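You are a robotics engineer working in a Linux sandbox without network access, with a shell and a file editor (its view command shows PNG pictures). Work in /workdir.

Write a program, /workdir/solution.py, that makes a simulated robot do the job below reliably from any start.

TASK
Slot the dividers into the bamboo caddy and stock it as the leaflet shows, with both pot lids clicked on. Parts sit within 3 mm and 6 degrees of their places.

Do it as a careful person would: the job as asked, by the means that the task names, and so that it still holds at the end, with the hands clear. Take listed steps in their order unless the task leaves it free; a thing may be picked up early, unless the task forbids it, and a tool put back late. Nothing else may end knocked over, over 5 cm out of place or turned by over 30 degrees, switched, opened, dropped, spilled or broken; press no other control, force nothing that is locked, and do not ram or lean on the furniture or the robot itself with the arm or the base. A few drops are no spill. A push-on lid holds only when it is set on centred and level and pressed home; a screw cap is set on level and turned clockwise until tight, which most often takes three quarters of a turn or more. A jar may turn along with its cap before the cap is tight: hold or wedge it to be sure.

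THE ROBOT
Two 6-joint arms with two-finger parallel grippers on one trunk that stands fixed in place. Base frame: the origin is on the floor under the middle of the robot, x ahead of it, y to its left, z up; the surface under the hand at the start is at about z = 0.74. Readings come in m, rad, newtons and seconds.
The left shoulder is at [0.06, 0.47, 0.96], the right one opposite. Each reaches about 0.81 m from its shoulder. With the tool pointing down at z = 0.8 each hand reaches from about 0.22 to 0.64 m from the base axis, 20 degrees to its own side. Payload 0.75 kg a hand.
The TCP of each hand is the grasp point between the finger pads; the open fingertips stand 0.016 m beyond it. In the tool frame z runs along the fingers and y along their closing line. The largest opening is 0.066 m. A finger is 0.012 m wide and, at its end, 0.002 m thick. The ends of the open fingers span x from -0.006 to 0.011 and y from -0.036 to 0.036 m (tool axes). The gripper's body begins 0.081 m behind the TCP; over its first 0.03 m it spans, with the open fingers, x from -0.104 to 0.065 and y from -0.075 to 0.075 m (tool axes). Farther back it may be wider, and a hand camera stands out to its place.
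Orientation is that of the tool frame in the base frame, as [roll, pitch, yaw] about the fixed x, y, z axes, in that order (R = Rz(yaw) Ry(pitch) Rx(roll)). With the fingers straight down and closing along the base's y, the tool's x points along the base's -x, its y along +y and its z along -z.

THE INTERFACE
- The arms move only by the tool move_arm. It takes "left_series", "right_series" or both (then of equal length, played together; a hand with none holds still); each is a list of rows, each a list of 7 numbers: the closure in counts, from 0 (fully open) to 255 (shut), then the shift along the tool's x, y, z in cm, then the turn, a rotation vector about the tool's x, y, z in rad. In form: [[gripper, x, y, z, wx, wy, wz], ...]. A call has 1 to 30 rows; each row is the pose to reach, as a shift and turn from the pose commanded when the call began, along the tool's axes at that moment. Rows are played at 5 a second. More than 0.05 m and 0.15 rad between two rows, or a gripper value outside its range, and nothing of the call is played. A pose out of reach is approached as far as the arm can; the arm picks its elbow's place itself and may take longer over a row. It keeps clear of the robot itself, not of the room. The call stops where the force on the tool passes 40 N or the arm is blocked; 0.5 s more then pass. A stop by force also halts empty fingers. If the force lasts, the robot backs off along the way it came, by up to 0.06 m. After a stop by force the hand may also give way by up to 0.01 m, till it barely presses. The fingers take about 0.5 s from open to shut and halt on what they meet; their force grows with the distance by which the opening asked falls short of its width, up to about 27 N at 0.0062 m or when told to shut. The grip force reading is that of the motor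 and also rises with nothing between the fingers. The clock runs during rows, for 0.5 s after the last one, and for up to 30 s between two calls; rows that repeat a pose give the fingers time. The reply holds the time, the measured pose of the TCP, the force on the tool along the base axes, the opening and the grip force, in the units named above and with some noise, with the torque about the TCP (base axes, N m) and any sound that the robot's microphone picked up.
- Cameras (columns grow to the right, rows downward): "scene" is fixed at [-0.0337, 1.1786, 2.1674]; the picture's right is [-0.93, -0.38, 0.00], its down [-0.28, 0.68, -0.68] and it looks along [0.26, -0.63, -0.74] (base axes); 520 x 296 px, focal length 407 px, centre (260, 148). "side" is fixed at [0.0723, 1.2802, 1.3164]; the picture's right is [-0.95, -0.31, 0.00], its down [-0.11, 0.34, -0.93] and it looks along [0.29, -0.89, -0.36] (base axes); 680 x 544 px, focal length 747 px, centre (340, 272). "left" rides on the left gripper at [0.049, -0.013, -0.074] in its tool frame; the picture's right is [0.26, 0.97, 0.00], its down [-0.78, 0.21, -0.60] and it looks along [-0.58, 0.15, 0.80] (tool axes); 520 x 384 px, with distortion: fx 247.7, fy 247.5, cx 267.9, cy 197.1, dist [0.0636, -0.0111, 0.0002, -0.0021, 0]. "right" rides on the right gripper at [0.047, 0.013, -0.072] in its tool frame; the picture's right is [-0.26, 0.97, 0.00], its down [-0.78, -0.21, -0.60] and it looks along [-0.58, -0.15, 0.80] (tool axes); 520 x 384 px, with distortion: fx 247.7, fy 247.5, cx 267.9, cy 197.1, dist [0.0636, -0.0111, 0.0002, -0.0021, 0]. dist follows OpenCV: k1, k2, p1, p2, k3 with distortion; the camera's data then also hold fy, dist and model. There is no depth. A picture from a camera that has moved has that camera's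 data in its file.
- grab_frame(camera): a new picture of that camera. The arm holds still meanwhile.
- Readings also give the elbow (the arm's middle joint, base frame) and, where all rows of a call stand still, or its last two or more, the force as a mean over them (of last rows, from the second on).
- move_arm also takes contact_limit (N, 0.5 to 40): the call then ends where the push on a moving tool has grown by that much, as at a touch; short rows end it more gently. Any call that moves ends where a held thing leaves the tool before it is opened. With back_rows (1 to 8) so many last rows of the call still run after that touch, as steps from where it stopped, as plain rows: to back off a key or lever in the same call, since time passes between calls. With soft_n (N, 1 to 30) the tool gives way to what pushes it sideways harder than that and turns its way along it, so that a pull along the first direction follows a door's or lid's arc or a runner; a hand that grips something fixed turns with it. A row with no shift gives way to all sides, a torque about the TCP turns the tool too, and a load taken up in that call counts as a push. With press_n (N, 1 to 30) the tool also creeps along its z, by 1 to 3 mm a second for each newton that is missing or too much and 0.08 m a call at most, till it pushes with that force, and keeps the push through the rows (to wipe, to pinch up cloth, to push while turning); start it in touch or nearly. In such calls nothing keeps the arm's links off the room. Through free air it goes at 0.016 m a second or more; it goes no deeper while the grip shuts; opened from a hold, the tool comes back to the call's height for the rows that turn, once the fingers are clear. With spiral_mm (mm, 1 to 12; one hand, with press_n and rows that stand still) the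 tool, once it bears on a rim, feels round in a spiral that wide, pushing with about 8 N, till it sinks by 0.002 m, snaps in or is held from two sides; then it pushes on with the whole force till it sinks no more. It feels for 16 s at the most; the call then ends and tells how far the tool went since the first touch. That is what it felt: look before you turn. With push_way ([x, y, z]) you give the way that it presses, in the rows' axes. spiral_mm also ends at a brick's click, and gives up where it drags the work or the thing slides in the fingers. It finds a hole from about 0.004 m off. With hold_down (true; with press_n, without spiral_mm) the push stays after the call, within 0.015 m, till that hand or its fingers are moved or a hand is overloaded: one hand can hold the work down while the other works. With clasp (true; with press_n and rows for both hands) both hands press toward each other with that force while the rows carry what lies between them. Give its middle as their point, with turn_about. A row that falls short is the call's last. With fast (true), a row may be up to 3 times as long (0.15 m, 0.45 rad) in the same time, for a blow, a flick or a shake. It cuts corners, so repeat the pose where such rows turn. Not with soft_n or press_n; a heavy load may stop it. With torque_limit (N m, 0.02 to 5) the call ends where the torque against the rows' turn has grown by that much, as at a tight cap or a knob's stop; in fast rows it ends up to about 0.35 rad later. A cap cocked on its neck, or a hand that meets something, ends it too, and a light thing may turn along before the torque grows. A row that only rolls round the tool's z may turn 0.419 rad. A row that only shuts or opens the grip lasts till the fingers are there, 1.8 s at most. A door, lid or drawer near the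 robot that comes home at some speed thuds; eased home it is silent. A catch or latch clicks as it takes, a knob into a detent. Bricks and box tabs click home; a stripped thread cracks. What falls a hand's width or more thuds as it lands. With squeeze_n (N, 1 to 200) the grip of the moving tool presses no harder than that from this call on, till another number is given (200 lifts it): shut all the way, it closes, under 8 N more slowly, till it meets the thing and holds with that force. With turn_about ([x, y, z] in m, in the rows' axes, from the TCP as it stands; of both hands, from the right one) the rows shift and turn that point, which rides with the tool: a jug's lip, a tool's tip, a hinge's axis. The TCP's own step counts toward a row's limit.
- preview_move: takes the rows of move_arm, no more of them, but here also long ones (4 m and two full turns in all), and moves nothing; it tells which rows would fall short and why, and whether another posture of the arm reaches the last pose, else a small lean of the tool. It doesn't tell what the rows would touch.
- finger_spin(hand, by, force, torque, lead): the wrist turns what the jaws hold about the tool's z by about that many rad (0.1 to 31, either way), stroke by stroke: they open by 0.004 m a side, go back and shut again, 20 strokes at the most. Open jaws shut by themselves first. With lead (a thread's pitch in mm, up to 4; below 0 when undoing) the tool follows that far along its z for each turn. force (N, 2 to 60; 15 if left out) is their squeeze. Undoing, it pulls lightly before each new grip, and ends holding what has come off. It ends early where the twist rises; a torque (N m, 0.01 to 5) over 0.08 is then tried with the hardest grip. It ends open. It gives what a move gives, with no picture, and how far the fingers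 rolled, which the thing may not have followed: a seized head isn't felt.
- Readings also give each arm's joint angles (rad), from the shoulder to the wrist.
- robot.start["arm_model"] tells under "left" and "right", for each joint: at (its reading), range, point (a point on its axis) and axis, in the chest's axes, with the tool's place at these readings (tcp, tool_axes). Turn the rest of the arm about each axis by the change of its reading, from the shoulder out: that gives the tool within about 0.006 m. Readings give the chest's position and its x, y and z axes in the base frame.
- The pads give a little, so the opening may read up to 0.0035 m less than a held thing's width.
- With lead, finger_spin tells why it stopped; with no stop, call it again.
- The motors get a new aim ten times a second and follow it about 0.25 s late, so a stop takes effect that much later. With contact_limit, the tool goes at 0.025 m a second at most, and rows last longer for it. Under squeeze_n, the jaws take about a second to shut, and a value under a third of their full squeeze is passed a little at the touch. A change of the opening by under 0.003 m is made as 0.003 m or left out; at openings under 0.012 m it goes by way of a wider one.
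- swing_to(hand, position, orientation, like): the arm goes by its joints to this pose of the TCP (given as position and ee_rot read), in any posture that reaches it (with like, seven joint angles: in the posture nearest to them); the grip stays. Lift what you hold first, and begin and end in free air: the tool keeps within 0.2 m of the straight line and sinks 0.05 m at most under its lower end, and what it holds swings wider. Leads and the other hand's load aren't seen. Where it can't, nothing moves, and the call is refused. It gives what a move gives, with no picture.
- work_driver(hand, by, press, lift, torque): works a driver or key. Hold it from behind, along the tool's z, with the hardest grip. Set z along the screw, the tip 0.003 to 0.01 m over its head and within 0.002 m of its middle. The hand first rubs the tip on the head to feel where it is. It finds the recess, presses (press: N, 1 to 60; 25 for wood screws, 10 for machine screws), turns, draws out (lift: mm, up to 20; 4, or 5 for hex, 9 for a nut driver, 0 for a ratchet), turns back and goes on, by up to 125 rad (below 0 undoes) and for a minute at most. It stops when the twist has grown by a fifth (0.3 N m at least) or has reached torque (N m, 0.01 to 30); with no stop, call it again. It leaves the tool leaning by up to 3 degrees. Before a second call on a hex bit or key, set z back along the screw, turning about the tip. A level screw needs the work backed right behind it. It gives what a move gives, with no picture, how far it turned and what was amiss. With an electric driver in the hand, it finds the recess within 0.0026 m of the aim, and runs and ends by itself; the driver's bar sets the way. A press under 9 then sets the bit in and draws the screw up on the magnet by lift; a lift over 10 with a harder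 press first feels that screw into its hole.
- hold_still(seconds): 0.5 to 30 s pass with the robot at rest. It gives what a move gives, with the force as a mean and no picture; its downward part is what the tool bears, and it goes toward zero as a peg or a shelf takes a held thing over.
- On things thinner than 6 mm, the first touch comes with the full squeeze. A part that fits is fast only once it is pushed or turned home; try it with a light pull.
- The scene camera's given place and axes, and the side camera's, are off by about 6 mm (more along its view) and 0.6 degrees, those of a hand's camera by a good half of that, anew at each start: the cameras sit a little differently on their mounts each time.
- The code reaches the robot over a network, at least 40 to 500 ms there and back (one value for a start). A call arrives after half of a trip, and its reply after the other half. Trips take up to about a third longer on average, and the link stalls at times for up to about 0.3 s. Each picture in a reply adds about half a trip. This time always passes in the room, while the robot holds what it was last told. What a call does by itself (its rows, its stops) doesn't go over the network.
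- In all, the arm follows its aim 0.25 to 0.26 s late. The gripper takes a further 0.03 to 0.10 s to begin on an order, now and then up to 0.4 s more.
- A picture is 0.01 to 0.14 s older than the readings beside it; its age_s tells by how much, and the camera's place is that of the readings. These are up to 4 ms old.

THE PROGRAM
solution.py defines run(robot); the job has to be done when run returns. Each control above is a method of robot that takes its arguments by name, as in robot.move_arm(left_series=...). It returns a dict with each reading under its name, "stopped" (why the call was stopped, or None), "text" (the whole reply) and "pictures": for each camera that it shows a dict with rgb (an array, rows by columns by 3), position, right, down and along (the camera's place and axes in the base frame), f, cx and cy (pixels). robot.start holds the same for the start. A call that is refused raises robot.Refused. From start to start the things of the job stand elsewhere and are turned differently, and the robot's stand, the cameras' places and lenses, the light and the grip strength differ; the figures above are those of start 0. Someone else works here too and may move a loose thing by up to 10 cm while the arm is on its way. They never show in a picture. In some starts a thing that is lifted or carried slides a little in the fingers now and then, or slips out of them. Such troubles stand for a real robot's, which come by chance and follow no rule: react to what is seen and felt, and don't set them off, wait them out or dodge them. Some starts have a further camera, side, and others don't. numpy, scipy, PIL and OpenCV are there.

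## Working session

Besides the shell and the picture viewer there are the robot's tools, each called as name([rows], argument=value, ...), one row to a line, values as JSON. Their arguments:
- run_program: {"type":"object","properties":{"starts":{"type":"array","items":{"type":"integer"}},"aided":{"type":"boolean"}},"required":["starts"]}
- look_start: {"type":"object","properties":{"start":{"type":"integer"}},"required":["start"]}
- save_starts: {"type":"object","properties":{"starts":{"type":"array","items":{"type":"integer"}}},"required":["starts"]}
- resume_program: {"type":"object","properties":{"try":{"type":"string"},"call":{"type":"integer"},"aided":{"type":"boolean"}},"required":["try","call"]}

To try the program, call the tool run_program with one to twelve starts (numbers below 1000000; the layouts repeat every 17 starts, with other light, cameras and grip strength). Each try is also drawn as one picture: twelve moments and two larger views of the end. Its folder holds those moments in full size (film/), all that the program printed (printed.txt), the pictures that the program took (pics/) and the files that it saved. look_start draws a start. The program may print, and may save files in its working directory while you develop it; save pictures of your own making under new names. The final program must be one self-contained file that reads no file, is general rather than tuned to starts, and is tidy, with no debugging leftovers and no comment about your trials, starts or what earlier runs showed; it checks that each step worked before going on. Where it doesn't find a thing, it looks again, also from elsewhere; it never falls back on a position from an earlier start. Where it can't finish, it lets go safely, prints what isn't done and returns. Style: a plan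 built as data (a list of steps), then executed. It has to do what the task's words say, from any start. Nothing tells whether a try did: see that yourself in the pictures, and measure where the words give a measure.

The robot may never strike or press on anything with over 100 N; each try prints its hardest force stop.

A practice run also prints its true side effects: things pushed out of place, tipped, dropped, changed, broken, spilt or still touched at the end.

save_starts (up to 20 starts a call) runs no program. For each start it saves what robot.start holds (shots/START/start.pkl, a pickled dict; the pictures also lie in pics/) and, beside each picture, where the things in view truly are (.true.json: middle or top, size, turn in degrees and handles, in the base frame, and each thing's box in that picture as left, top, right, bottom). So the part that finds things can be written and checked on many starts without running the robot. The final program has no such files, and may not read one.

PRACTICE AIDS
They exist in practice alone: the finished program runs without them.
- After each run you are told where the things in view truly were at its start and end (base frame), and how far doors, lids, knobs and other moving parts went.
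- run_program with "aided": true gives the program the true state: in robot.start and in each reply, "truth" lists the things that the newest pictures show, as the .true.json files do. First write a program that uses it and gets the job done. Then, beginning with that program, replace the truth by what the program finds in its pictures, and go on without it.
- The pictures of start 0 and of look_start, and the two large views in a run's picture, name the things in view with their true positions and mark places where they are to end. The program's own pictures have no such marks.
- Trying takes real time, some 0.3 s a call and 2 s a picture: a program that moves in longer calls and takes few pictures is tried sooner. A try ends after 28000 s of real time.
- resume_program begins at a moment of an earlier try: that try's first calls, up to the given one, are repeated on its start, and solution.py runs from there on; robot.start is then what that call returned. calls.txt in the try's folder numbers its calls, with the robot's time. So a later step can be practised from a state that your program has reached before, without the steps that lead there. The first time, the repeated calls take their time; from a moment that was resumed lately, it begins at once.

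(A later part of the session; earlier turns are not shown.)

```bash
cd /workdir && cat src/a_geometry.py src/b_shapes.py src/e_arm.py
```

```text
"""Fit the dividers into the guest caddy, stock it and click the pot lids on.

The hand cameras find the things by colour and measure them by their edges. One
Kalman filter holds the things' poses together with the errors of each arm's
joints and camera mount. The job itself is the list PLAN, which run() executes.
"""
import copy
import functools
import itertools
from dataclasses import dataclass, field

import cv2
import numpy as np
from scipy.linalg import block_diag
from scipy.ndimage import gaussian_filter, gaussian_filter1d, map_coordinates
from scipy.spatial import ConvexHull
from scipy.spatial.transform import Rotation

MM = 0.001
DEG = np.pi / 180
X, Y, Z = 0, 1, 2
TABLE_Z = 0.74


# ---------------------------------------------------------------- geometry

def frame(position=(0, 0, 0), turn=(0, 0, 0)):
    """Homogeneous poses from positions and rotation vectors (both may be stacks)."""
    position, turn = np.broadcast_arrays(np.asarray(position, float), np.asarray(turn, float))
    stack = position.shape[:-1]
    pose = np.zeros(stack + (4, 4))
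    pose[..., :3, :3] = Rotation.from_rotvec(turn.reshape(-1, 3).copy()).as_matrix().reshape(stack + (3, 3))
    pose[..., :3, 3] = position
    pose[..., 3, 3] = 1
    return pose


def about(axis, angle):
    return frame(turn=np.multiply.outer(angle, np.eye(3)[axis]))


def along(axis, length):
    return frame(np.multiply.outer(length, np.eye(3)[axis]))


def on_table(x, y, yaw=0.0):
    return frame((x, y, TABLE_Z), (0, 0, yaw))


def inverse(pose):
    return np.linalg.inv(pose)


def nudge(step):
    """The pose for a six-vector of shift and turn."""
    return frame(step[..., :3], step[..., 3:])


def step_of(pose):
    """The six-vector of shift and turn for a pose."""
    turn = Rotation.from_matrix(pose[..., :3, :3].reshape(-1, 3, 3)).as_rotvec()
    return np.concatenate([pose[..., :3, 3], turn.reshape(pose.shape[:-2] + (3,))], -1)


def place(pose, points):
    return points @ np.swapaxes(pose[..., :3, :3], -1, -2) + pose[..., None, :3, 3]


def yaw_of(pose):
    return np.arctan2(pose[..., Y, X], pose[..., X, X])


def lean_of(pose):
    return np.arccos(np.clip(pose[..., Z, Z], -1, 1))


def wrap(angle, period=2 * np.pi):
    return (angle + period / 2) % period - period / 2


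def length(vectors):
    return np.linalg.norm(vectors, axis=-1)


def unit(vectors):
    return vectors / (length(vectors)[..., None] + 1e-12)


def combinations(*values):
    """Every combination of the values, as one flat array for each of them."""
    return [grid.ravel() for grid in np.meshgrid(*values, indexing="ij")]


# -------------------------------------------------------------- kinematics

SIDES = {"left": 1, "right": -1}
OTHER = {"left": "right", "right": "left"}
SHOULDER = np.array([0.06, 0.47, 0.96])
UPPER_ARM = np.array([0.05955, 0, 0.3])
FOREARM = 0.3
HAND = 0.1997
FLANGE = about(Y, np.pi / 2)
JOINT_LOW = np.array([-100, -80, 30, -150, 8, -170]) * DEG
JOINT_HIGH = np.array([100, 69, 165, 150, 122, 170]) * DEG


def shoulder_of(side):
    return SHOULDER * [1, SIDES[side], 1]


def forward(side, joints):
    """Tool poses for joint angles (waist, shoulder, elbow, roll, pitch, roll)."""
    mirror = -SIDES[side]
    q = np.moveaxis(joints, -1, 0)
    return (frame(shoulder_of(side)) @ about(Z, mirror * q[0]) @ about(Y, q[1]) @ frame(UPPER_ARM)
            @ about(Y, q[2] - np.pi / 2) @ along(X, FOREARM) @ about(X, mirror * q[3])
            @ about(Y, q[4]) @ about(X, mirror * q[5]) @ along(X, HAND) @ FLANGE)


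def backward(side, tool):
    """Joint angles for tool poses; beyond the arm's reach the elbow is straight."""
    mirror = -SIDES[side]
    x, y, z = np.moveaxis(tool[..., :3, 3] - HAND * tool[..., :3, Z] - shoulder_of(side), -1, 0)
    upper, crank = length(UPPER_ARM), np.arctan2(UPPER_ARM[X], UPPER_ARM[Z])
    bend = np.arccos(np.clip((x * x + y * y + z * z - upper ** 2 - FOREARM ** 2) / (2 * upper * FOREARM), -1, 1))
    waist = np.arctan2(y, x)
    shoulder = (np.arctan2(np.hypot(x, y), z) - crank
                - np.arctan2(FOREARM * np.sin(bend), upper + FOREARM * np.cos(bend)))
    elbow = bend + crank
    wrist = about(Y, np.pi / 2 - shoulder - elbow) @ about(Z, -waist) @ tool @ FLANGE.T
    return np.stack([mirror * waist, shoulder, elbow,
                     mirror * np.arctan2(wrist[..., Y, X], -wrist[..., Z, X]),
                     np.arccos(np.clip(wrist[..., X, X], -1, 1)),
                     mirror * np.arctan2(wrist[..., X, Y], wrist[..., X, Z])], -1)


def tool_turn(heading, tilt, spin=0.0):
    """A tool that points down, but leans by tilt toward the heading, and is spun about its fingers."""
    return about(Z, heading) @ about(Y, np.pi - tilt) @ about(Z, spin)


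# ------------------------------------------------------------------ shapes
# Sizes are in mm here. A shape's origin is the middle of its foot.

# Red, green and blue of a level face, as multiples of the grey table's.
COLOURS = {
    "white": (1.43, 1.4, 1.34), "grey": (0.9, 0.87, 0.84), "black": (0.6, 0.6, 0.6), "hand": (0.3, 0.3, 0.3),
    "bamboo": (1.2, 0.94, 0.59), "beech": (1.11, 0.89, 0.65), "walnut": (0.84, 0.62, 0.46),
    "blue": (0.72, 0.89, 1.16), "yellow": (1.46, 1.23, 0.6), "green": (0.75, 1.05, 0.74), "pink": (1.46, 1.01, 1.09),
    "purple": (0.94, 0.75, 1.1), "orange": (1.48, 0.96, 0.55),
}
EDGE_STEP = 1.5 * MM


class Solid:
    """A convex body: its planes, and samples of its edges (point, step, both normals)."""

    def __init__(self, colour, corners):
        self.colour = np.array(COLOURS[colour], float)
        self.corners = np.array(corners, float) * MM
        hull = ConvexHull(self.corners)
        self.planes, face = np.unique(hull.equations.round(6) + 0.0, axis=0, return_inverse=True)
        face, samples = face.ravel(), []
        for one, corner in np.argwhere(face[:, None] < face[hull.neighbors]):
            start, end = self.corners[np.delete(hull.simplices[one], corner)]
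            normals = self.planes[face[[one, hull.neighbors[one, corner]]], :3]
            count = max(1, round(length(end - start) / EDGE_STEP))
            step = (end - start) / count
            samples += [[start + (i + 0.5) * step, step, *normals] for i in range(count)]
        self.edges = np.array(samples)
        self.triangles = self.corners[hull.simplices]


class Shape:
    """A rigid body made of convex solids; the seams between them don't count as edges."""

    def __init__(self, *solids):
        self.solids = solids
        edges = np.concatenate([solid.edges for solid in solids])
        for own, other in ((2, 3), (3, 2)):
            point, normal = edges[:, 0], edges[:, own]
            inward = unit(np.cross(normal, np.cross(normal, edges[:, other])))
            edges = edges[self.distance(point + 0.02 * MM * (normal + inward)) > 0]
        self.edges = edges
        self.corners = np.concatenate([solid.corners for solid in solids])
        self.low, self.high = self.corners.min(0), self.corners.max(0)
        self.middle, self.radius = (self.low + self.high) / 2, length(self.high - self.low) / 2
        self.height = self.high[Z]
        self.points = self.edges[::4, 0]

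    def distance(self, points):
        """About how far points lie outside the shape; below zero inside."""
        return np.min([(points @ s.planes[:, :3].T + s.planes[:, 3]).max(-1) for s in self.solids], 0)

    @functools.lru_cache(maxsize=64)
    def skin(self, spacing):
        """Points all over the surface, about so far apart."""
        points = [self.corners]
        for a, b, c in np.concatenate([solid.triangles for solid in self.solids]):
            u, v = combinations(*[np.linspace(0, 1, 2 + int(length(end - a) / spacing)) for end in (b, c)])
            points.append((a + np.outer(u, b - a) + np.outer(v, c - a))[u + v < 1.001])
        points = np.concatenate(points)
        return points[np.unique(np.round(1.3 * points / spacing), axis=0, return_index=True)[1]]

    def cast(self, origin, rays):
        """Depth, colour and normal of what each ray meets first."""
        depth, colour, normal = np.full(len(rays), np.inf), np.zeros(rays.shape), np.zeros(rays.shape)
        near = np.flatnonzero(length(np.cross(self.middle - origin, unit(rays))) < self.radius)
        for solid in self.solids:
            slope = rays[near] @ solid.planes[:, :3].T + 1e-12
            crossing = -(solid.planes[:, :3] @ origin + solid.planes[:, 3]) / slope
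            entries = np.where(slope < 0, crossing, -np.inf)
            entry = entries.max(1)
            hit = (entry > 0) & (entry < np.where(slope > 0, crossing, np.inf).min(1)) & (entry < depth[near])
            depth[near[hit]], colour[near[hit]] = entry[hit], solid.colour
            normal[near[hit]] = solid.planes[entries[hit].argmax(1), :3]
        return depth, colour, normal


def block(colour, xs, ys, zs):
    return Solid(colour, list(itertools.product(xs, ys, zs)))


def lathe(colour, *profile):
    """A round solid through the given (radius, height) pairs."""
    angles = np.arange(32) * 2 * np.pi / 32
    return Solid(colour, [(r * np.cos(a), r * np.sin(a), z) for r, z in profile for a in angles])


def board(*outline):
    """A piece of a divider from its outline of (x, z) pairs."""
    return Solid("walnut", [(x, y, z) for x, z in outline for y in (-2.5, 2.5)])


def lid_top(z):
    """The disc and the knob of a lid that lies on a rim at a height."""
    return (lathe("beech", (20.5, z + 1), (20.5, z + 5.5), (20, z + 6)),
            lathe("beech", (8, z + 6), (8, z + 20), (7, z + 21)))


def span(half):
    return -half, half


FLOOR = 8
PITCH = 51
CADDY = Shape(
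    block("bamboo", span(108.5), span(57.5), (0, FLOOR)),
    *[block("bamboo", span(108.5), (52.5 * s, 57.5 * s), (0, 44)) for s in (-1, 1)],
    *[block("bamboo", (103.5 * s, 108.5 * s), span(57.5), (0, 44)) for s in (-1, 1)],
    *[block("bamboo", (x0 * s, x1 * s), (48.5 * t, 52.5 * t), (0, 44))
      for x0, x1 in ((3.1, 47.9), (54.1, 103.5)) for s in (-1, 1) for t in (-1, 1)],
    *[block("bamboo", (99.5 * s, 103.5 * s), (3.1 * t, 52.5 * t), (0, 44)) for s in (-1, 1) for t in (-1, 1)])
LONG_DIVIDER = Shape(
    board((-100, 0), (100, 0), (102.5, 2.5), (102.5, 18), (-102.5, 18), (-102.5, 2.5)),
    *[board((3 * s, 0), (48 * s, 0), (48 * s, 34), (46 * s, 36), (5 * s, 36), (3 * s, 34)) for s in (-1, 1)],
    *[board((54 * s, 3), (102.5 * s, 3), (102.5 * s, 33.5), (100 * s, 36), (56 * s, 36), (54 * s, 34))
      for s in (-1, 1)])
SHORT_DIVIDER = Shape(
    board((-51.5, 18), (51.5, 18), (51.5, 33.5), (49, 36), (-49, 36), (-51.5, 33.5)),
    *[board((5 * s, 0), (49 * s, 0), (51.5 * s, 2.5), (51.5 * s, 18), (3 * s, 18), (3 * s, 2)) for s in (-1, 1)])
REST_FLOOR = 6
REST_PITCH = 40
LONG_REST = Shape(block("beech", span(60), span(22), (0, REST_FLOOR)),
                  *[block("beech", span(60), (3.2 * s, 9 * s), (0, 16)) for s in (-1, 1)])
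SHORT_REST = Shape(block("beech", span(40), span(62), (0, REST_FLOOR)),
                   *[block("beech", span(40), (y + 3.2 * s, y + 9 * s), (0, 16))
                     for y in (-REST_PITCH, 0, REST_PITCH) for s in (-1, 1)])
PLUG = 7
RIM = 58
LID = Shape(lathe("white", (15.5, 0), (16.5, PLUG + 1)), *lid_top(PLUG))
LEAFLET = Shape(Solid("white", [(x, y, z) for x in span(210) for y, z in ((-96, 0), (93, 265), (93, 0))]))
PLATFORM = Shape(block("hand", (-100, 177), span(650), (42, 97)))


def bottle(colour):
    return Shape(lathe(colour, (19, 0), (19, 64), (12, 73)), lathe(colour, (11.6, 73), (11.6, 90)))


def carton(colour):
    return Shape(block(colour, span(20), span(20), (0, 60)))


def pot(colour):
    return Shape(lathe(colour, (20, 0), (20, RIM)), lathe("grey", (17, RIM - 1), (17, RIM + 0.05)))


def closed_pot(colour):
    return Shape(lathe(colour, (20, 0), (20, RIM + 1)), *lid_top(RIM))


@functools.lru_cache(maxsize=64)
def fingers(opening_mm):
    """Both fingers in the tool frame."""
    wedge = [(-1.08, 0, 15.96), (8.76, 0, 15.96), (-1.08, 2, 15.96), (8.76, 2, 15.96),
             (24.23, 6.03, -40), (-20.44, 5.17, -40), (20.28, 25.82, -40), (-20.44, 25.82, -40)]
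    knuckle = [(x * s, y, z) for x, z in ((25.5, -39), (30.5, -46), (31.5, -62)) for y in (4, 26) for s in (-1, 1)]
    return Shape(*[Solid("hand", [(x, (y + opening_mm / 2) * s, z) for x, y, z in part])
                   for part in (wedge, knuckle) for s in (-1, 1)])


HAND_BODY = Shape(block("hand", span(33), span(75), (-130, -62)), block("hand", (33, 65), span(28), (-115, -66)),
                  block("hand", (-104, -55), span(24), (-135, -86)), block("hand", span(40), span(35), (-235, -130)))


# -------------------------------------------------------------------- arms

STIFFNESS = np.array([43, 265, 227, 10.4, 37.5, 10.4])  # N m for each rad
DROOP = np.array([0, 0.3, 0.45, 0, 0, 0]) * DEG
FRICTION = np.array([0.15, 0.2, 0.48, 0.19, 0.22, 0.15]) * DEG
LOAD_FRICTION = np.array([0, 2.15, 0, 0, 0, 0]) * DEG   # for each metre of reach
LANDING = np.array([0.07, 0.07, 0.15, 0.17, 0.17, 0.17]) * DEG  # the scatter of where a joint comes to rest
LEARNING = np.array([0.35, 0.6, 0.35, 0.3, 0.3, 0.3])
SMALLEST_MOVE = 0.015 * DEG
JOINT_CHOICES = np.array(list(itertools.product((0, 1), repeat=6)))[1:]
LIFTING_JOINT = 1
ROUGHLY = spread(1, 1.5, 1, 1)
FULL_OPENING = 66 * MM
PRESS_STEP = 3  # N


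class Trouble(Exception):
    """Something went wrong that calls for another look and another try."""


def jacobian(side, joints, held):
    """How a frame that rides with the tool shifts and turns with each joint, in its own axes."""
    poses = forward(side, joints + 1e-4 * np.eye(7, 6)) @ held
    return step_of(inverse(poses[6]) @ poses[:6]).T / 1e-4


def sparing_move(slopes, offset):
    """A move that makes up for an offset of the joints. A joint at rest stays put, so few joints land best."""
    moves = -np.linalg.pinv(slopes * JOINT_CHOICES[:, None]) @ slopes @ offset * JOINT_CHOICES
    left_over = length((offset + moves) @ slopes.T)
    return moves[(6 * left_over ** 2 + JOINT_CHOICES @ length(slopes.T * LANDING[:, None]) ** 2).argmin()]


def densified(side, path, shift, turn):
    """A path of joint angles after its first point, in steps that move the tool so far at most."""
    rows = []
    for start, end in zip(path, path[1:]):
        tools = forward(side, np.linspace(start, end, 9))
        steps = step_of(inverse(tools[:-1]) @ tools[1:])
        count = 8 * max(length(steps[:, :3]).max() / shift, length(steps[:, 3:]).max() / turn)
        rows += list(np.linspace(start, end, int(count) + 2)[1:])
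    return np.array(rows)


class Arm:
    """One arm. It aims past its joints' droop and friction, and learns both as it moves."""

    def __init__(self, robot, side, world):
        self.robot, self.side, self.world = robot, side, world
        self.counts, self.way, self.learnt, self.biases = 0, np.zeros(6), np.zeros((2, 6)), [np.zeros(6)]
        self.snaps = 0
        self.read(robot.start)
        self.mount = inverse(self.reading) @ camera_pose(robot.start["pictures"][side])
        self.aim, self.anchored = self.joints - self.lag(self.joints, self.way), False

    def read(self, reply):
        turn = Rotation.from_euler("xyz", reply[f"{self.side}_ee_rot"]).as_rotvec()
        self.reading = frame(reply[f"{self.side}_position"], turn)
        self.joints = self.world.joints[self.side] = backward(self.side, self.reading @ nudge(np.median(self.biases, 0)))
        self.opening = self.world.openings[self.side] = reply[f"{self.side}_gripper_width"]
        self.lift = reply[f"{self.side}_contact_force"][Z]

    def call(self, control, **arguments):
        """Use one of the robot's controls, and listen for a snap."""
        try:
            reply = getattr(self.robot, control)(**arguments)
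        except self.robot.Refused as refusal:
            raise Trouble(f"the {self.side} arm refused: {refusal}") from refusal
        self.snaps += "snap" in reply["text"] or "click" in reply["text"]
        return reply

    def picture(self):
        """A new view. The camera's place in it is the finest reading of the hand, so the others are matched to it."""
        picture = self.call("grab_frame", camera=self.side)["pictures"][self.side]
        view = View(self.side, picture, self.mount, self.opening, self.world.blinds(self.side))
        self.biases.append(step_of(inverse(self.reading) @ forward(self.side, view.joints)))
        self.joints = self.world.joints[self.side] = view.joints
        return view

    def anchor(self):
        """Rows count from the last aim; in free air this makes sure of what that aim is."""
        tool = forward(self.side, self.aim)
        self.read(self.call("swing_to", hand=self.side, position=tool[:3, 3].tolist(),
                            orientation=Rotation.from_matrix(tool[:3, :3]).as_euler("xyz").tolist(),
                            like=np.insert(self.aim, 2, 0).tolist()))
        self.anchored = True

    def lag(self, joints, way):
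        """How far the joints rest from their aim, having last turned one way or the other."""
        loaded = LOAD_FRICTION * length((forward(self.side, joints)[:3, 3] - shoulder_of(self.side))[:2])
        return DROOP + loaded - way * (FRICTION + loaded) + np.where(way > 0, *self.learnt)

    def play(self, aims, **options):
        """Send aims for the joints as rows, and wait for the arm to rest."""
        aims = [*densified(self.side, [self.aim, *aims], 0.046, 0.14), aims[-1], aims[-1]]
        while aims:
            part, aims = aims[:20], aims[20:]
            rows = step_of(inverse(forward(self.side, self.aim)) @ forward(self.side, np.array(part))) * np.repeat([100, 1], 3)
            reply = self.call("move_arm", **{f"{self.side}_series": [[self.counts, *row] for row in rows.tolist()]}, **options)
            self.read(reply)
            self.aim = part[-1]
            if reply["stopped"]:
                self.aim, self.way, self.anchored = self.joints, np.zeros(6), False
                raise Trouble(f"the {self.side} arm was stopped: {reply['stopped']}")

    def follow(self, path, pace, learn=True):
        """Move the joints through a path, by about pace metres a row; a joint with no way to go is left alone."""
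        aims, reached, aim, moved = [], self.joints, self.aim, np.zeros(6, bool)
        for joints in densified(self.side, [self.joints, *path], pace, 3 * pace):
            moving = np.abs(joints - reached) > SMALLEST_MOVE
            self.way = np.where(moving, np.sign(joints - reached), self.way)
            aim = np.where(moving, joints - self.lag(joints, self.way), aim)
            reached, moved = np.where(moving, joints, reached), moved | moving
            aims.append(aim)
        self.play(aims)
        miss = np.clip(self.joints - reached, -DEG, DEG)
        self.learnt += learn * LEARNING * moved * miss * [self.way > 0, self.way < 0]

    def reach(self, pose, held, limits=ROUGHLY, pace=5 * MM, learn=True):
        """Take a frame that rides with the tool straight to a pose; limits tell what matters. Gives its miss."""
        here = self.world.tool(self.side) @ held
        step = step_of(inverse(here) @ pose)
        shares = np.linspace(0, 1, int(length(step[:3]) / 0.02) + 2)[1:, None]
        path = self.world.joints_for(self.side, here @ nudge(shares * step) @ inverse(held))
        move = sparing_move(jacobian(self.side, path[-1], held) / limits[:, None], self.joints - path[-1])
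        self.follow(np.where(move != 0, path + shares * (self.joints + move - path[-1]), self.joints), pace, learn)
        return step_of(inverse(pose) @ self.world.tool(self.side) @ held)

    def trim(self, pose, held, limits, hover=0.0):
        """Inch an upright frame that rides with the tool onto a pose, or to where a dip by hover takes it there."""
        exact = self.world.joints_for(self.side, pose @ inverse(held))
        slopes = jacobian(self.side, exact, held)
        if hover:
            exact[LIFTING_JOINT] += hover / slopes[Z, LIFTING_JOINT]
            swerve = slopes[:, LIFTING_JOINT] / slopes[Z, LIFTING_JOINT] * (np.arange(6) != Z)
            slopes -= np.outer(swerve, slopes[Z])
        slopes /= limits[:, None]
        for tries in range(14):
            if length(slopes @ (self.joints - exact)) < 1.1 + 0.05 * tries:
                return
            self.follow([self.joints + sparing_move(slopes, self.joints - exact)], 1.5 * MM)

    def dip(self, depth, held):
        """Lower an upright frame that rides with the tool, by the shoulder alone."""
        turn = -depth / jacobian(self.side, self.joints, held)[Z, LIFTING_JOINT]
        self.follow([self.joints + turn * np.eye(6)[LIFTING_JOINT]], 2 * MM, learn=False)

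    def press(self, held, force):
        """Push an upright frame straight down, up to a force or till something snaps, and ease off again."""
        aim, joints, snaps = self.aim, self.joints, self.snaps
        slopes = jacobian(self.side, joints, held)
        for _ in range(20):
            drift = slopes @ (self.joints - joints) * (np.arange(6) != Z)
            self.play([self.aim - PRESS_STEP * slopes[Z] / STIFFNESS - 0.5 * np.linalg.solve(slopes, drift)])
            if self.snaps > snaps or self.lift > force:
                break
        self.play([aim])

    def set_fingers(self, opening, squeeze=200):
        self.counts = int(round(255 * np.clip(1 - opening / FULL_OPENING, 0, 1)))
        self.play([self.aim] * 3, squeeze_n=squeeze)
```

```bash
cd /workdir && cat src/f_planning.py; cat dev/footer.py
```

```text
# ---------------------------------------------------------------- planning

@dataclass(frozen=True)
class Grip:
    """How a kind of thing is held; lengths are in mm."""
    width: float
    squeeze: float   # N
    headings: int    # how many ways round the fingers can take it
    depths: tuple    # of the fingertips under the thing's top, the best first
    body: tuple      # x, z, roll in degrees and width of the spots where it may be pinched once it has fallen
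    offsets: tuple = (0,)  # of the fingertips from the thing's middle
    drops: tuple = (0,)    # how far it may slide down its compartment where the fingers have no room to follow
    skews: tuple = (0,)    # degrees by which the fingers may be off square, to fetch it nearer


WAIST = (0, 15, 0, 40), (0, 30, 0, 40)
GRIPS = {"divider": Grip(5, 200, 2, (13, 10), ((35, 18, 0, 5), (35, 18, 90, 36)), (-24, 24)),
         "bottle": Grip(23, 15, 24, (16.5,), ((0, 18, 0, 38), (0, 34, 0, 38), (0, 50, 0, 38))),
         "box": Grip(40, 7, 4, (13, 10, 7.5), WAIST, (0, -9, 9), (0, 9, 18), (0, -14, 14, -28, 28)),
         "pot": Grip(40, 12, 24, (14, 10), WAIST, drops=(0, 9, 18)),
         "lid": Grip(16, 200, 24, (13.5,), ((0, 10.5, 0, 41),)),
         "closed pot": Grip(16, 200, 24, (13.5,), WAIST)}
TILTS = np.array([0, 12, 22, 30, 37, 44, 50, 56]) * DEG
FINGERTIP = np.array([(-6, 0, 16), (9, 0, 16)]) * MM
CAMERA_AXIS = np.array([-0.6, 0, 0.8])
FREE_VIEW = np.array([0, -0.35])  # the way from a camera to the middle of what the fingers leave free
RISE = 0.1
ROOMY = 0.04
DETOUR = 2
PICK_PLAY, RELEASE_PLAY = 10 * MM, 4 * MM
TOPPLED = 25 * DEG
MEETING = frame((0.36, 0, 1.0))
ATTITUDES = frame(turn=Rotation.random(2500, np.random.default_rng(0)).as_rotvec())
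STAND_OFF, WITHDRAWN = 0.035, 0.1


def hand_points(opening):
    points = fingers(round(opening / MM)).skin(4 * MM)
    points = points[(points[:, Z] > -0.02) | (np.arange(len(points)) % 4 == 0)]
    return np.concatenate([points, HAND_BODY.skin(16 * MM)])


def obstacles(world, side):
    """What a hand has to keep clear of."""
    return [thing for thing in world.found() if thing.carrier != side] + world.blinds(side)


def clearance(world, poses, points, things):
    """For each pose of some points, how far they keep from the table and some things, up to ROOMY."""
    spots = place(poses, points)
    gaps = np.minimum(spots[..., Z].min(-1) - TABLE_Z, ROOMY)
    owners, spots = np.repeat(np.arange(len(poses)), len(points)), spots.reshape(-1, 3)
    for thing in things:
        pose = world.pose(thing)
        corners = place(pose, thing.shape.corners)
        near = np.flatnonzero(spots[:, Z] < corners[:, Z].max() + ROOMY)
        for axis in (X, Y):
            own = spots[near, axis]
            near = near[(own > corners[:, axis].min() - ROOMY) & (own < corners[:, axis].max() + ROOMY)]
        np.minimum.at(gaps, owners[near], thing.shape.distance(place(inverse(pose), spots[near])))
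    return gaps


def strain(joints):
    """What a posture costs: more with a nearly straight elbow or wrist, endless beyond the joints' range."""
    straight = np.maximum((60, 32) - joints[..., [2, 4]] / DEG, 0) / 17
    return np.where(((joints > JOINT_LOW) & (joints < JOINT_HIGH)).all(-1), (straight ** 2).sum(-1), np.inf)


def grasps(thing):
    """Tool poses in a thing's frame, by heading and manner, and what each manner costs. The fingers close level."""
    grip = GRIPS[thing.kind]
    heading, tilt, spin, depth, offset = combinations(turns_of(thing), TILTS, (0, np.pi),
                                                      np.array(grip.depths) * MM, np.array(grip.offsets) * MM)
    turn = tool_turn(0, tilt, spin)
    over_tip = -place(turn, FINGERTIP)[..., Z].min(-1)
    holds = (about(Z, heading) @ along(X, offset - (over_tip - depth / 2) * np.tan(tilt))
             @ along(Z, thing.shape.height - depth + over_tip) @ turn)
    cost = (tilt / (35 * DEG)) ** 2 + (depth.max() - depth) / (5 * MM) + np.abs(offset) / (30 * MM)
    return holds.reshape(grip.headings, -1, 4, 4), cost.reshape(grip.headings, -1)


def pinches(thing):
    """Tool poses in a thing's frame that take its body from any side, its widths there, and what each costs."""
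    body = np.array(GRIPS[thing.kind].body) * (MM, MM, DEG, MM)
    spot, heading, swing, spin, depth = combinations(range(len(body)), turns_of(thing), np.arange(24) * 15 * DEG,
                                                     (0,) if thing.kind in ROUND else (0, np.pi), np.array([4, 8, 12]) * MM)
    x, z, roll, width = body[spot].T
    holds = (about(Z, heading) @ along(X, x) @ along(Z, z) @ about(X, roll) @ about(Y, swing) @ about(Z, spin)
             @ frame(-FINGERTIP.mean(0)) @ along(Z, depth))
    off_centre = np.abs(z - 0.4 * thing.shape.height) / (20 * MM)
    return holds, width, np.abs(depth - 8 * MM) / (10 * MM) + off_centre + np.maximum(-holds[:, Z, Z], 0)


def width_across(thing, hold):
    """How wide a thing's top is between the fingers, for a tool pose in its frame."""
    return GRIPS[thing.kind].width * MM * (1 if thing.kind in ROUND else np.abs(hold[:2, Y]).sum())


def squared_up(thing, hold, opening):
    """A tool pose in a thing's frame, as it is once the pads have centred it and, by the opening, lie flat on it."""
    skewed = thing.kind == "box" and opening > (GRIPS["box"].width + 1.5) * MM
    closing = unit(hold[:3, Y] * (1, 1, 0)) if skewed or thing.kind in ROUND else unit(np.round(0.75 * hold[:3, Y]))
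    spot = hold[:3, 3]
    centred = spot - closing * (closing @ (spot - thing.shape.middle))
    return frame(centred, np.cross(hold[:3, Y], closing)) @ frame(-spot) @ hold


def lead_in(world, thing, grasp, height, back=0.0):
    """The tool on its way to a grasp: from above, square to the closing line, or over the top of a thing in a hand."""
    pose = world.pose(thing)
    up, closing = pose[:3, Z] if thing.carrier in SIDES else np.eye(3)[Z], (pose @ grasp)[:3, Y]
    return frame(height * unit(up - closing * (closing @ up))) @ pose @ grasp @ along(Z, -back)


def neighbours(world, side, thing):
    """What stands round a thing that a hand takes or puts down."""
    return [other for other in world.found() + world.blinds(side)[:1] if other not in [thing] + world.riders(thing)]


def effort(world, side, tools, opening, thing):
    """What it costs a hand to come straight down to each of some poses, and its joints there."""
    joints = world.joints_for(side, tools)
    above = world.joints_for(side, along(Z, RISE) @ tools)
    cost = (strain(joints) + strain(above)) / 2
    cost[np.abs(above - joints).max(-1) > 1] = np.inf
    possible = np.isfinite(cost)
    gap = clearance(world, tools[possible], hand_points(opening), neighbours(world, side, thing)) / MM
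    cost[possible] += np.where(gap > 0, (np.maximum(7 - gap, 0) / 3.5) ** 2 + (20 - np.minimum(gap, 20)) / 40, np.inf)
    return cost, joints


def leaving(world, side, tools, thing):
    """What it costs a hand to let go of a thing at each of some poses, its joints there, and the drop that this takes."""
    grip = GRIPS[thing.kind]
    drops = np.array(grip.drops) * MM
    costs, joints = effort(world, side, along(Z, drops) @ tools[..., None, :, :], grip.width * MM + RELEASE_PLAY, thing)
    costs += drops / (7 * MM)
    return costs.min(-1), joints[..., 0, :], drops[costs.argmin(-1)]


def picks(world, thing, pose):
    """For each hand, the cost and the joints of each grasp of a thing that stands at a pose."""
    holds, awkward = grasps(thing)
    ways = {side: effort(world, side, pose @ holds, GRIPS[thing.kind].width * MM + PICK_PLAY, thing) for side in SIDES}
    return {side: (cost + awkward / 2, joints) for side, (cost, joints) in ways.items()}


def puts(world, thing, pose):
    """For each hand, the cost and the joints of each grasp with which it may leave a thing at a pose."""
    holds, awkward = grasps(thing)
    ways = {side: leaving(world, side, pose @ holds, thing) for side in SIDES}
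    return {side: (cost + awkward / 2, joints) for side, (cost, joints, _) in ways.items()}


def cheapest(ways):
    return min(cost.min() for cost, _ in ways.values())


@dataclass
class Transfer:
    """One pick and place: the thing ends at its target, turned about its own axis by turn."""
    cost: float
    side: str = None
    grasp: np.ndarray = None
    turn: float = 0.0
    stopover: tuple = None   # carrier and pose in it, where the thing can't go straight to its place


def turns_of(thing):
    return np.arange(GRIPS[thing.kind].headings) * 2 * np.pi / GRIPS[thing.kind].headings


def transfer(thing, picking, putting):
    """The best pair of a pick and a put, with any turn at the target that the thing's symmetry allows."""
    holds, best = grasps(thing)[0], Transfer(np.inf)
    for side, (k, turn) in itertools.product(SIDES, enumerate(turns_of(thing))):
        (first, start), (last, end) = picking[side], (np.roll(part, -k, 0) for part in putting[side])
        lean = lean_of(forward(side, (start + end) / 2) @ inverse(holds))
        cost = first + last + 0.1 * np.abs(end - start).max(-1) + np.where(lean < TOPPLED, (lean / (20 * DEG)) ** 2, np.inf)
        pick = np.unravel_index(cost.argmin(), cost.shape)
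        if cost[pick] < best.cost:
            best = Transfer(cost[pick], side, holds[pick], turn)
    return best


def stopovers(world, thing):
    """Free places to put a thing down on its way, as carrier and pose in it: slots of the rests, or the table."""
    if thing.kind == "divider":
        slots = [(rest, frame((0, y * MM, REST_FLOOR * MM))) for rest in world.found() if rest.kind == "rest"
                 for y in ((0,) if rest.shape is LONG_REST else (-REST_PITCH, 0, REST_PITCH))]
        return [(rest, slot) for rest, slot in slots if (rest is not thing.carrier)
                and all(length((other.base - slot)[:3, 3]) > 0.02 for other in world.riders(rest))]
    x, y = combinations(np.arange(0.24, 0.6, 0.01), np.arange(-0.45, 0.45, 0.01))
    on_top = (np.column_stack([x, y, np.ones(len(x))]) @ world.table.T).max(1) < -0.02
    x, y = x[on_top], y[on_top]
    spots = np.column_stack([x, y, np.full(len(x), TABLE_Z + 8 * MM)])
    room = np.min([other.shape.distance(place(inverse(world.pose(other)), spots))
                   for other in world.found() if other is not thing], 0)
    far = np.hypot(x - SHOULDER[X], np.abs(y) + SHOULDER[Y]) - 2 * np.minimum(room, 0.06) + (room < 0.034)
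    places = []
    while len(places) < 8 and far.min(initial=1) < 1:
        best = far.argmin()
        places.append(best)
        far += length(spots - spots[best]) < 0.05
    return [(None, on_table(x[i], y[i], yaw * DEG)) for i in places for yaw in ((0, 30, 60) if thing.kind == "box" else (0,))]


def plan_transfer(world, thing, target):
    """The first pick and place of the best way to a target; None if there is none."""
    skews = {skew * DEG: picks(world, thing, world.pose(thing) @ about(Z, skew * DEG)) for skew in GRIPS[thing.kind].skews}
    skew = min(skews, key=lambda skew: cheapest(skews[skew]) + (2 * DETOUR + abs(skew) / (14 * DEG) if skew else 0))
    picking, putting = skews[skew], puts(world, thing, target)
    best = Transfer(np.inf) if skew else transfer(thing, picking, putting)
    for stopover in stopovers(world, thing):
        if best.cost <= DETOUR + 1.5 * (cheapest(picking) + cheapest(putting)) + 0.5:
            break
        pose = world.place_on(*stopover)
        onward = DETOUR + transfer(thing, picks(world, thing, pose), putting).cost
        if onward < best.cost:
            way = transfer(thing, picking, puts(world, thing, pose))
            way.cost, way.stopover = way.cost + onward, stopover
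            best = min(best, way, key=lambda way: way.cost)
    if not np.isfinite(best.cost):
        return None
    best.grasp, best.turn = about(Z, skew) @ best.grasp, best.turn - skew
    return best


def meeting_cost(side, tools):
    """What some poses cost a hand that meets the other one: it keeps to its own side, and its camera looks down."""
    wrist = (tools[..., :3, 3] - HAND * tools[..., :3, Z]) * (1, SIDES[side], 1)
    near, far = (backward(side, tools @ along(Z, -back)) for back in (0, WITHDRAWN))
    possible = (wrist > (0.17, 0.06, 0.97)).all(-1) & (wrist[..., X] < 0.45) & (np.abs(near - far).max(-1) < 0.7)
    return np.where(possible, strain(near) + strain(far) + 2 + 2 * tools[..., Z, :3] @ CAMERA_AXIS, np.inf)


def onward_costs(world, side, thing, target):
    """For each grasp, what it costs a hand to leave a thing at its target or at a stop on the way."""
    holds, awkward = grasps(thing)
    poses = [target] + [world.place_on(*stopover) for stopover in stopovers(world, thing)[:6]]
    return awkward + np.min([leaving(world, side, pose @ holds, thing)[0].min(0) + DETOUR * (pose is not target)
                             for pose in poses], 0)


def plan_handover(world, giver, thing, hold, width, onward):
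    """What it costs to pass a thing to the other hand, the pose to offer it in, and that hand's grasp."""
    holds, cost = grasps(thing)[0].reshape(-1, 4, 4), onward.ravel()
    apart = np.isfinite(cost) & (holds[:, :3, Z] @ hold[:3, Z] < 0.25)
    holds, cost = holds[apart], cost[apart]
    body, tips = hand_parts(MEETING @ hold, width + PICK_PLAY)
    points = hand_points(GRIPS[thing.kind].width * MM + PICK_PLAY)
    for own, theirs, least in ((points, tips, 2 * MM), (points, body, 10 * MM), (HAND_BODY.skin(16 * MM), tips, 10 * MM)):
        gap = np.min([clearance(world, MEETING @ along(Z, up) @ holds, own, [theirs]) for up in (0, STAND_OFF)], 0)
        cost = cost + np.where(gap > least, 3 * least / np.maximum(gap, least), np.inf)
    offers = MEETING @ ATTITUDES @ frame(-thing.shape.middle)
    giving = meeting_cost(giver, offers @ hold)
    offer, grasp = combinations(np.argsort(giving)[:500], np.argsort(cost)[:120])
    total = giving[offer] + cost[grasp] + meeting_cost(OTHER[giver], offers[offer] @ holds[grasp])
    best = total.argmin()
    return total[best], offers[offer[best]], holds[grasp[best]]


def plan_rescue(world, thing, target):
    """The hand, the pinch and its width with which a fallen thing is best taken to be passed on; or None."""
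    holds, widths, awkward = pinches(thing)
    tools = along(Z, 4 * MM) @ world.pose(thing) @ holds   # the fingertips may touch the table
    slant = np.pi - lean_of(tools)
    awkward = awkward + np.where(slant < 60 * DEG, (slant / (45 * DEG)) ** 2 + (tools[:, Z, Y] / 0.35) ** 2, np.inf)
    best, least = None, np.inf
    for side in SIDES:
        cost, onward = awkward.copy(), onward_costs(world, OTHER[side], thing, target)
        for width in set(widths):
            own = np.isfinite(cost) & (widths == width)
            cost[own] += effort(world, side, tools[own], width + PICK_PLAY, thing)[0]
        for i in np.argsort(cost)[[0, 1, 3, 7, 15, 31]]:
            if cost[i] + onward.min() < least:
                total = cost[i] + plan_handover(world, side, thing, holds[i], widths[i], onward)[0]
                if total < least:
                    best, least = (side, holds[i], widths[i]), total
    return best


def release_cost(world, thing, poses):
    """What it costs to put a thing down at each of some poses, held as it is, and the drops."""
    costs, joints, drops = leaving(world, thing.carrier, poses @ inverse(world.local(thing)), thing)
    return costs + np.abs(joints - world.joints[thing.carrier]).max(-1), drops


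def release_opening(world, thing, least):
    """The opening that leaves the fingers as far from a held thing as from its neighbours."""
    side, openings = thing.carrier, least + np.arange(RELEASE_PLAY, 0.018, 2 * MM)
    gaps = [clearance(world, world.tool(side)[None], hand_points(opening), neighbours(world, side, thing))[0]
            for opening in openings]
    return openings[np.minimum(gaps, (openings - least) / 2).argmax()]


def plan_release(world, thing):
    """The easiest free place for a thing that is in a hand, as carrier and pose in it."""
    places = [(carrier, spot @ about(Z, turn)) for carrier, spot in stopovers(world, thing) for turn in turns_of(thing)]
    costs = release_cost(world, thing, np.array([world.place_on(*where) for where in places]))[0] if places else [np.inf]
    if not np.isfinite(np.min(costs)):
        raise Trouble(f"there is nowhere to put the {thing.name} down")
    return places[np.argmin(costs)]


def raised(world, side, joints, points, height):
    """Joints on the way straight up till the points are above a height; the wrist draws in where it has to."""
    tool = world.tool(side, joints)
    rise = max(0, height - place(tool, points)[:, Z].min())
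    tools = along(Z, np.linspace(0, rise, 2 + int(rise / 0.02))) @ tool
    wrists = tools[:, :3, 3] - HAND * tools[:, :3, Z] - shoulder_of(side)
    limit = np.sqrt(max(0.592, length(wrists[0]) + 5 * MM) ** 2 - wrists[:, Z] ** 2)
    tools[:, :2, 3] -= unit(wrists[:, :2]) * np.maximum(length(wrists[:, :2]) - limit, 0)[:, None]
    return world.joints_for(side, tools)[1:] if rise else joints[None]


def route(world, side, goal, points):
    """A path of joint angles that goes up, across and down, high enough to clear everything."""
    start, best = world.joints[side], (-np.inf, None)
    far = length(np.diff(world.tool(side, np.array([start, goal]))[:, :3, 3], axis=0)[0]) + 0.1 * length(goal - start)
    wary = far > 0.12 or len(world.found()) < len(world.things)
    for height in (0, 0.82, 0.86, 0.89, 0.92, 0.96, 1.0)[2 * int(wary):]:
        up, down = (raised(world, side, end, points, height) for end in (start, goal))
        across = world.tool(side, np.linspace(up[-1], down[-1], 4 + int(far / 0.015)))
        gap = clearance(world, across, points, obstacles(world, side)).min()
        best = max(best, (gap, [*up, *down[::-1], goal]), key=lambda option: option[0])
        if gap > min(0.03, 0.008 + 0.1 * far):
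            break
    return best[1]


def sight(world, spots, eyes, things):
    """For each of some eyes, the share of some spots that none of the things hides."""
    seen = np.ones((len(spots), len(eyes)), bool)
    for thing in things:
        back = inverse(world.pose(thing))
        for own, spot in zip(seen, place(back, spots)):
            own &= thing.shape.cast(spot, place(back, eyes) - spot)[0] > 1
    return seen.mean(0)


def viewpoint(world, arm, spots, distance, azimuth, pitch, lowest=0.0):
    """Joints from which an arm's camera sees some spots past its fingers, about from a given way; or None."""
    heading, tilt, spin, farther = combinations(np.arange(12) * 30 * DEG, np.array([0, 15, 30, 45]) * DEG,
                                                np.arange(24) * 15 * DEG, (1, 1.15, 1.3, 1.5))
    tools = tool_turn(heading, tilt, spin)
    cameras = tools @ arm.mount
    rays = cameras[:, :3, :3] @ unit(np.append(FREE_VIEW, 1))
    eyes = spots.mean(0) - distance * farther[:, None] * rays
    tools[:, :3, 3] = eyes - cameras[:, :3, 3]
    joints = world.joints_for(arm.side, tools)
    wanted = np.array([np.sin(pitch) * np.cos(azimuth), np.sin(pitch) * np.sin(azimuth), -np.cos(pitch)])
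    cost = (length(rays - wanted) + 0.7 * farther + 0.3 * tilt + 0.05 * np.abs(joints - arm.joints).max(1)
            + 0.02 * strain(joints))
    wrists_apart = SIDES[arm.side] * (tools - world.tool(OTHER[arm.side]))[:, Y] @ (0, 0, -HAND, 1)
    cost[(tools[:, X, 3] < 0.17) | (length((tools[:, :3, 3] - shoulder_of(arm.side))[:, :2]) < 0.17)
         | (wrists_apart < 0.2)] = np.inf
    things, points = obstacles(world, arm.side), hand_points(FULL_OPENING)
    possible = np.flatnonzero(np.isfinite(cost))
    ahead = (spots - eyes[:, None]) @ cameras[:, :3, :3]
    framed = (np.abs(ahead[..., :2] / ahead[..., Z:] - FREE_VIEW) < (0.85, 0.33)).all(-1)
    cost[possible] -= 2 * sight(world, spots, eyes[possible], things) + 2 * framed[possible].mean(1)
    for batch in np.array_split(np.argsort(cost)[:1200], 12):
        hand = place(tools[batch], points)
        good = (np.isfinite(cost[batch]) & (hand[..., Z].min(1) > lowest)
                & (clearance(world, tools[batch], points, things) > 0.025))
        if not any(thing.kind == "leaflet" for thing in world.found()):
            good &= (hand[..., X] - 0.6 * (hand[..., Z] - TABLE_Z)).max(1) < 0.55
        if good.any():
            return joints[batch[good.argmax()]]
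    return None


# ======== dev footer
import pickle,time,traceback,sys,os,builtins
np.set_printoptions(precision=1,suppress=True,linewidth=200,formatter={'float':lambda x:'%.1f'%x})
_log=open('log.txt','w');_S={'n':0,'calls':0,'truth':None,'t':0,'goal':None};_M=[]
def L(*a): builtins.print(*a,file=_log,flush=True)
def print(*a): L('##',*a);builtins.print(str(a[0]).replace('Trying again, as the','T:')[:60])
class _R:
    def __init__(s,r): s.r=r;s.start=r.start;s.Refused=r.Refused
    def __getattr__(s,n):
        def f(**k):
            r=getattr(s.r,n)(**k);_S['calls']+=1;_S['t']=r.get('time',_S['t'])
            if n!='grab_frame': _S['last']=r
            else:
                _S['truth']=K=r.get('truth')
                for x in (K['things'] if isinstance(K,dict) else K or []): _S.setdefault('all',{})[x['name']]=x
            x=[l for l in r['text'].split('\n') if not any(l.startswith(p) for p in('time','left_','right_','chest','left ','right ','stops so far'))]
            if x and n!='grab_frame': L('   text:',*x)
            return r
        return f
def _f(T): s=step_of(T);return np.r_[s[:3]/MM,s[3:]/DEG]
def _wrap(c,n,after=None,before=None):
    o=getattr(c,n)
    def f(s,*a,**k):
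        b=before(s,*a,**k) if before else None
        r=o(s,*a,**k)
        if after: after(s,r,b,*a,**k)
        return r
    setattr(c,n,f)
def _snap(w): return w.state.copy(),w.cov.copy(),[(t.base,t.carrier.name if isinstance(t.carrier,Thing) else t.carrier) for t in w.things],dict(w.joints),dict(w.pictured),[t.name for t in w.things]
_AL={'caddy':'bamboo caddy','shampoo':'mini shampoo','conditioner':'mini conditioner','shower gel':'mini shower gel','lotion':'mini lotion','pad pot':'cotton pad pot','lid':'pot lid','long rest':'slotted rest','short rest':'slotted rest'}
def _true(w,t):
    K=_S['truth'];K=K['things'] if isinstance(K,dict) else K or []
    n=t.name.rstrip(' 123');c=[k for k in K if k['name']==_AL.get(n,n)];m=place(w.pose(t),t.shape.middle[None])[0]
    if c: k=min(c,key=lambda k:length(k['centre']-m));return k,(m-k['centre'])/MM
def _short(n): return n.replace('divider','d').replace(' ','')
def _saveview(v,b,w):
    _S['n']+=1;os.makedirs('ov',exist_ok=True);d=dict(v.__dict__);d['rgb']=v.rgb.astype(np.float16);d['hand']=_open(v);d['blinds']=[b.base for b in v.blinds]+[w.openings[OTHER[v.side]]]
    pickle.dump((d,b,_snap(w)),open('ov/%03d.pkl'%_S['n'],'wb'))
def _open(v): return 2*np.abs(v.hand.shape.solids[0].corners[0,1])
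def _look(j,r,b,arm,*a,**k):
    v=_S['view'];w=j.world;f=_S.get('focus');_saveview(v,b,w);o=[]
    if f and w.knows(f):
        if _S['goal']:
            base,seat=_S['goal'];o+=['| rel',_f(inverse(w.place_on(base,seat))@w.pose(f))]
        if f.carrier in SIDES: o+=['hand',_f(inverse(w.local(f))@f.base)[[0,1,2,4]]*-1]
        x=_true(w,f)
        if x: o+=['| err',x[1],'tilt',x[0]['tilt'],'z',np.array(x[0]['foot_top_z'])/MM-740]
    L('  look',_S['n'],arm.side[0],' '.join('%s=%d'%(_short(t.name),100*x) for t,x in r.items() if t is f or x<.45),*o)
_wrap(Arm,'picture',lambda a,r,b:_S.update(view=r))
_wrap(Robot,'look',_look,lambda j,*a,**k:_snap(j.world))
def _F(a): return np.array(_S['last'][a.side+'_contact_force']).round().astype(int)
_wrap(Arm,'reach',lambda a,r,b,pose,*x,**k:L('    reach z=%.1f'%((pose[2,3]-TABLE_Z)/MM),np.r_[r[:3]/MM,r[3:]/DEG],'F',_F(a)))
_wrap(Arm,'trim',lambda a,r,b,*x,**k:L('    trim',_S['calls']-b),lambda *a,**k:_S['calls'])
_wrap(Arm,'dip',lambda a,r,b,d,*x,**k:L('    dip %.1f went %.1f'%(d/MM,(b-forward(a.side,a.joints)[2,3])/MM),_F(a)),lambda a,*x,**k:forward(a.side,a.joints)[2,3])
_wrap(Arm,'press',lambda a,r,b,*x,**k:L('    press',len(_M)-b[1],*['%s %s'%((forward(a.side,m[1])[:3,3]-b[0])/MM,m[3]) for m in _M[b[1]:][-3:]]),lambda a,*x,**k:(forward(a.side,a.joints)[:3,3],len(_M)))
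_wrap(Arm,'follow',lambda a,r,b,path,pace,learn=True:_M.append((a.side,b,path[-1],a.joints.copy(),a.aim.copy(),a.way.copy(),learn,len(path),pace)),lambda a,*x,**k:a.joints.copy())
_wrap(Arm,'play',lambda a,r,b,*x,**k:_M.append((a.side,a.joints.copy(),a.aim.copy(),_S['last'][a.side+'_contact_force'],_S['last'][a.side+'_moment'])))
_wrap(Arm,'set_fingers',lambda a,r,b,o,*x:o or L('    fingers -> %.1f'%(a.opening/MM),_S['last'][a.side+'_finger_force']))
def _pick0(j,t,side,g,width): _S['focus']=t;_S['goal']=None;L('PICK',t.name,side,'tilt %d'%(lean_of(g@about(X,np.pi))/DEG+.5),'^' if g[2,0]>.01 else 'v',g[:3,3]/MM,'call',_S['calls'],'t',_S['t'])
_wrap(Robot,'pick',None,_pick0)
_wrap(Robot,'hand_over',lambda j,r,b,*a:L('  HANDED call',_S['calls']),lambda j,t,*a:L('HANDOVER',t.name,'call',_S['calls']))
_tp=try_pose
def try_pose(w,t,V,pose,doubt,carrier):
    r=_tp(w,t,V,pose,doubt,carrier)
    if r>.3: L('    guess',_short(t.name),'F' if doubt is PROPPED else 'L' if doubt is LYING else 'S' if carrier else 'T','%d'%(100*r),'lean %d'%(lean_of(w.pose(t))/DEG),place(w.pose(t),t.shape.middle[None])[0]/MM)
    return r
_id=identify
def identify(w,t,V,G,*a):
    if a:
        _S['k']=_S.get('k',0)+1;os.makedirs('fall',exist_ok=True);D=[]
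        for v in V[:12]: d=dict(v.__dict__);d['rgb']=v.rgb.astype(np.float16);d['hand']=_open(v);d['blinds']=[b.base for b in v.blinds]+[w.openings[OTHER[v.side]]];D.append(d)
        K=_S['truth'];pickle.dump((t.name,D,_snap(w),t.last,None,K['things'] if isinstance(K,dict) else K),open('fall/%d.pkl'%_S['k'],'wb'))
    return _id(w,t,V,G,*a)
def _place0(p): t,b,s=p.thing,p.base,p.seat;_S['focus']=t;_S['goal']=b,s;L('PLACE',t.name,b and b.name,s[:3,3]/MM,'call',_S['calls'])
_wrap(Placing,'run',None,_place0)
_wrap(Placing,'let_go',None,lambda p:L('  LETGO drop %d'%(p.drop/MM)))
_wrap(Robot,'search',lambda j,r,b,t,*a:L('  found',j.world.pose(t)[:3,3]/MM,'call',_S['calls']),lambda j,t,*a:L('SEARCH',t.name,'call',_S['calls']))
_wrap(Robot,'survey',lambda j,r,b:L('SURVEY missing',[t.name for t in j.world.things if not j.world.knows(t)],'call',_S['calls']))
_wrap(World,'refit',lambda w,r,b,v,t,s,*a:r>s and L('    refit',_short(t.name),'%d->%d'%(100*s,100*r),_f(inverse(b)@w.local(t))),lambda w,v,t,*a:w.local(t))
_wrap(Robot,'__init__',lambda j,r,b,x:pickle.dump({s:a.mount for s,a in j.arms.items()},open('mounts.pkl','wb')))
def _rep(j,r,b):
    w=j.world;L('INSPECT',r,'call',_S['calls']);A=_S.get('all',{});c=A.get('bamboo caddy');W=[]
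    if c and w.knows(j.robot.caddy):
        y=c['yaw']*DEG+np.clip(wrap(yaw_of(w.pose(j.robot.caddy))-c['yaw']*DEG),-.5*DEG,.5*DEG);C=inverse(on_table(*c['centre'][:2],y))
    for st in dict.fromkeys(PLAN):
        t=j.parts.get(st)
        if t and w.knows(t) and t.kind not in('divider','lid'):
            k=c and A.get(_AL.get(t.name,t.name));e=(place(C,np.array([k['centre']]))[0]/MM-st.place[:3])[:2] if k else np.zeros(2)
            f=_f(inverse(st.seat)@w.local(t));L('   ',t.name,f,'true',e);W.append('%.1f/%.1f'%(length(f[:2]),length(e)))
    builtins.print(r,*W)
_wrap(Job,'inspect',_rep,lambda j:_S.update(focus=None))
_run=run
def run(robot):
    t0=time.time()
    try: _run(_R(robot))
    except Exception: L(traceback.format_exc()[-900:]);builtins.print(traceback.format_exc()[-200:])
    pickle.dump(_M,open('moves.pkl','wb'))
    builtins.print('calls',_S['calls'],'clock',_S['t'],'cpu',round(time.process_time()),'wall',round(time.time()-t0))
```

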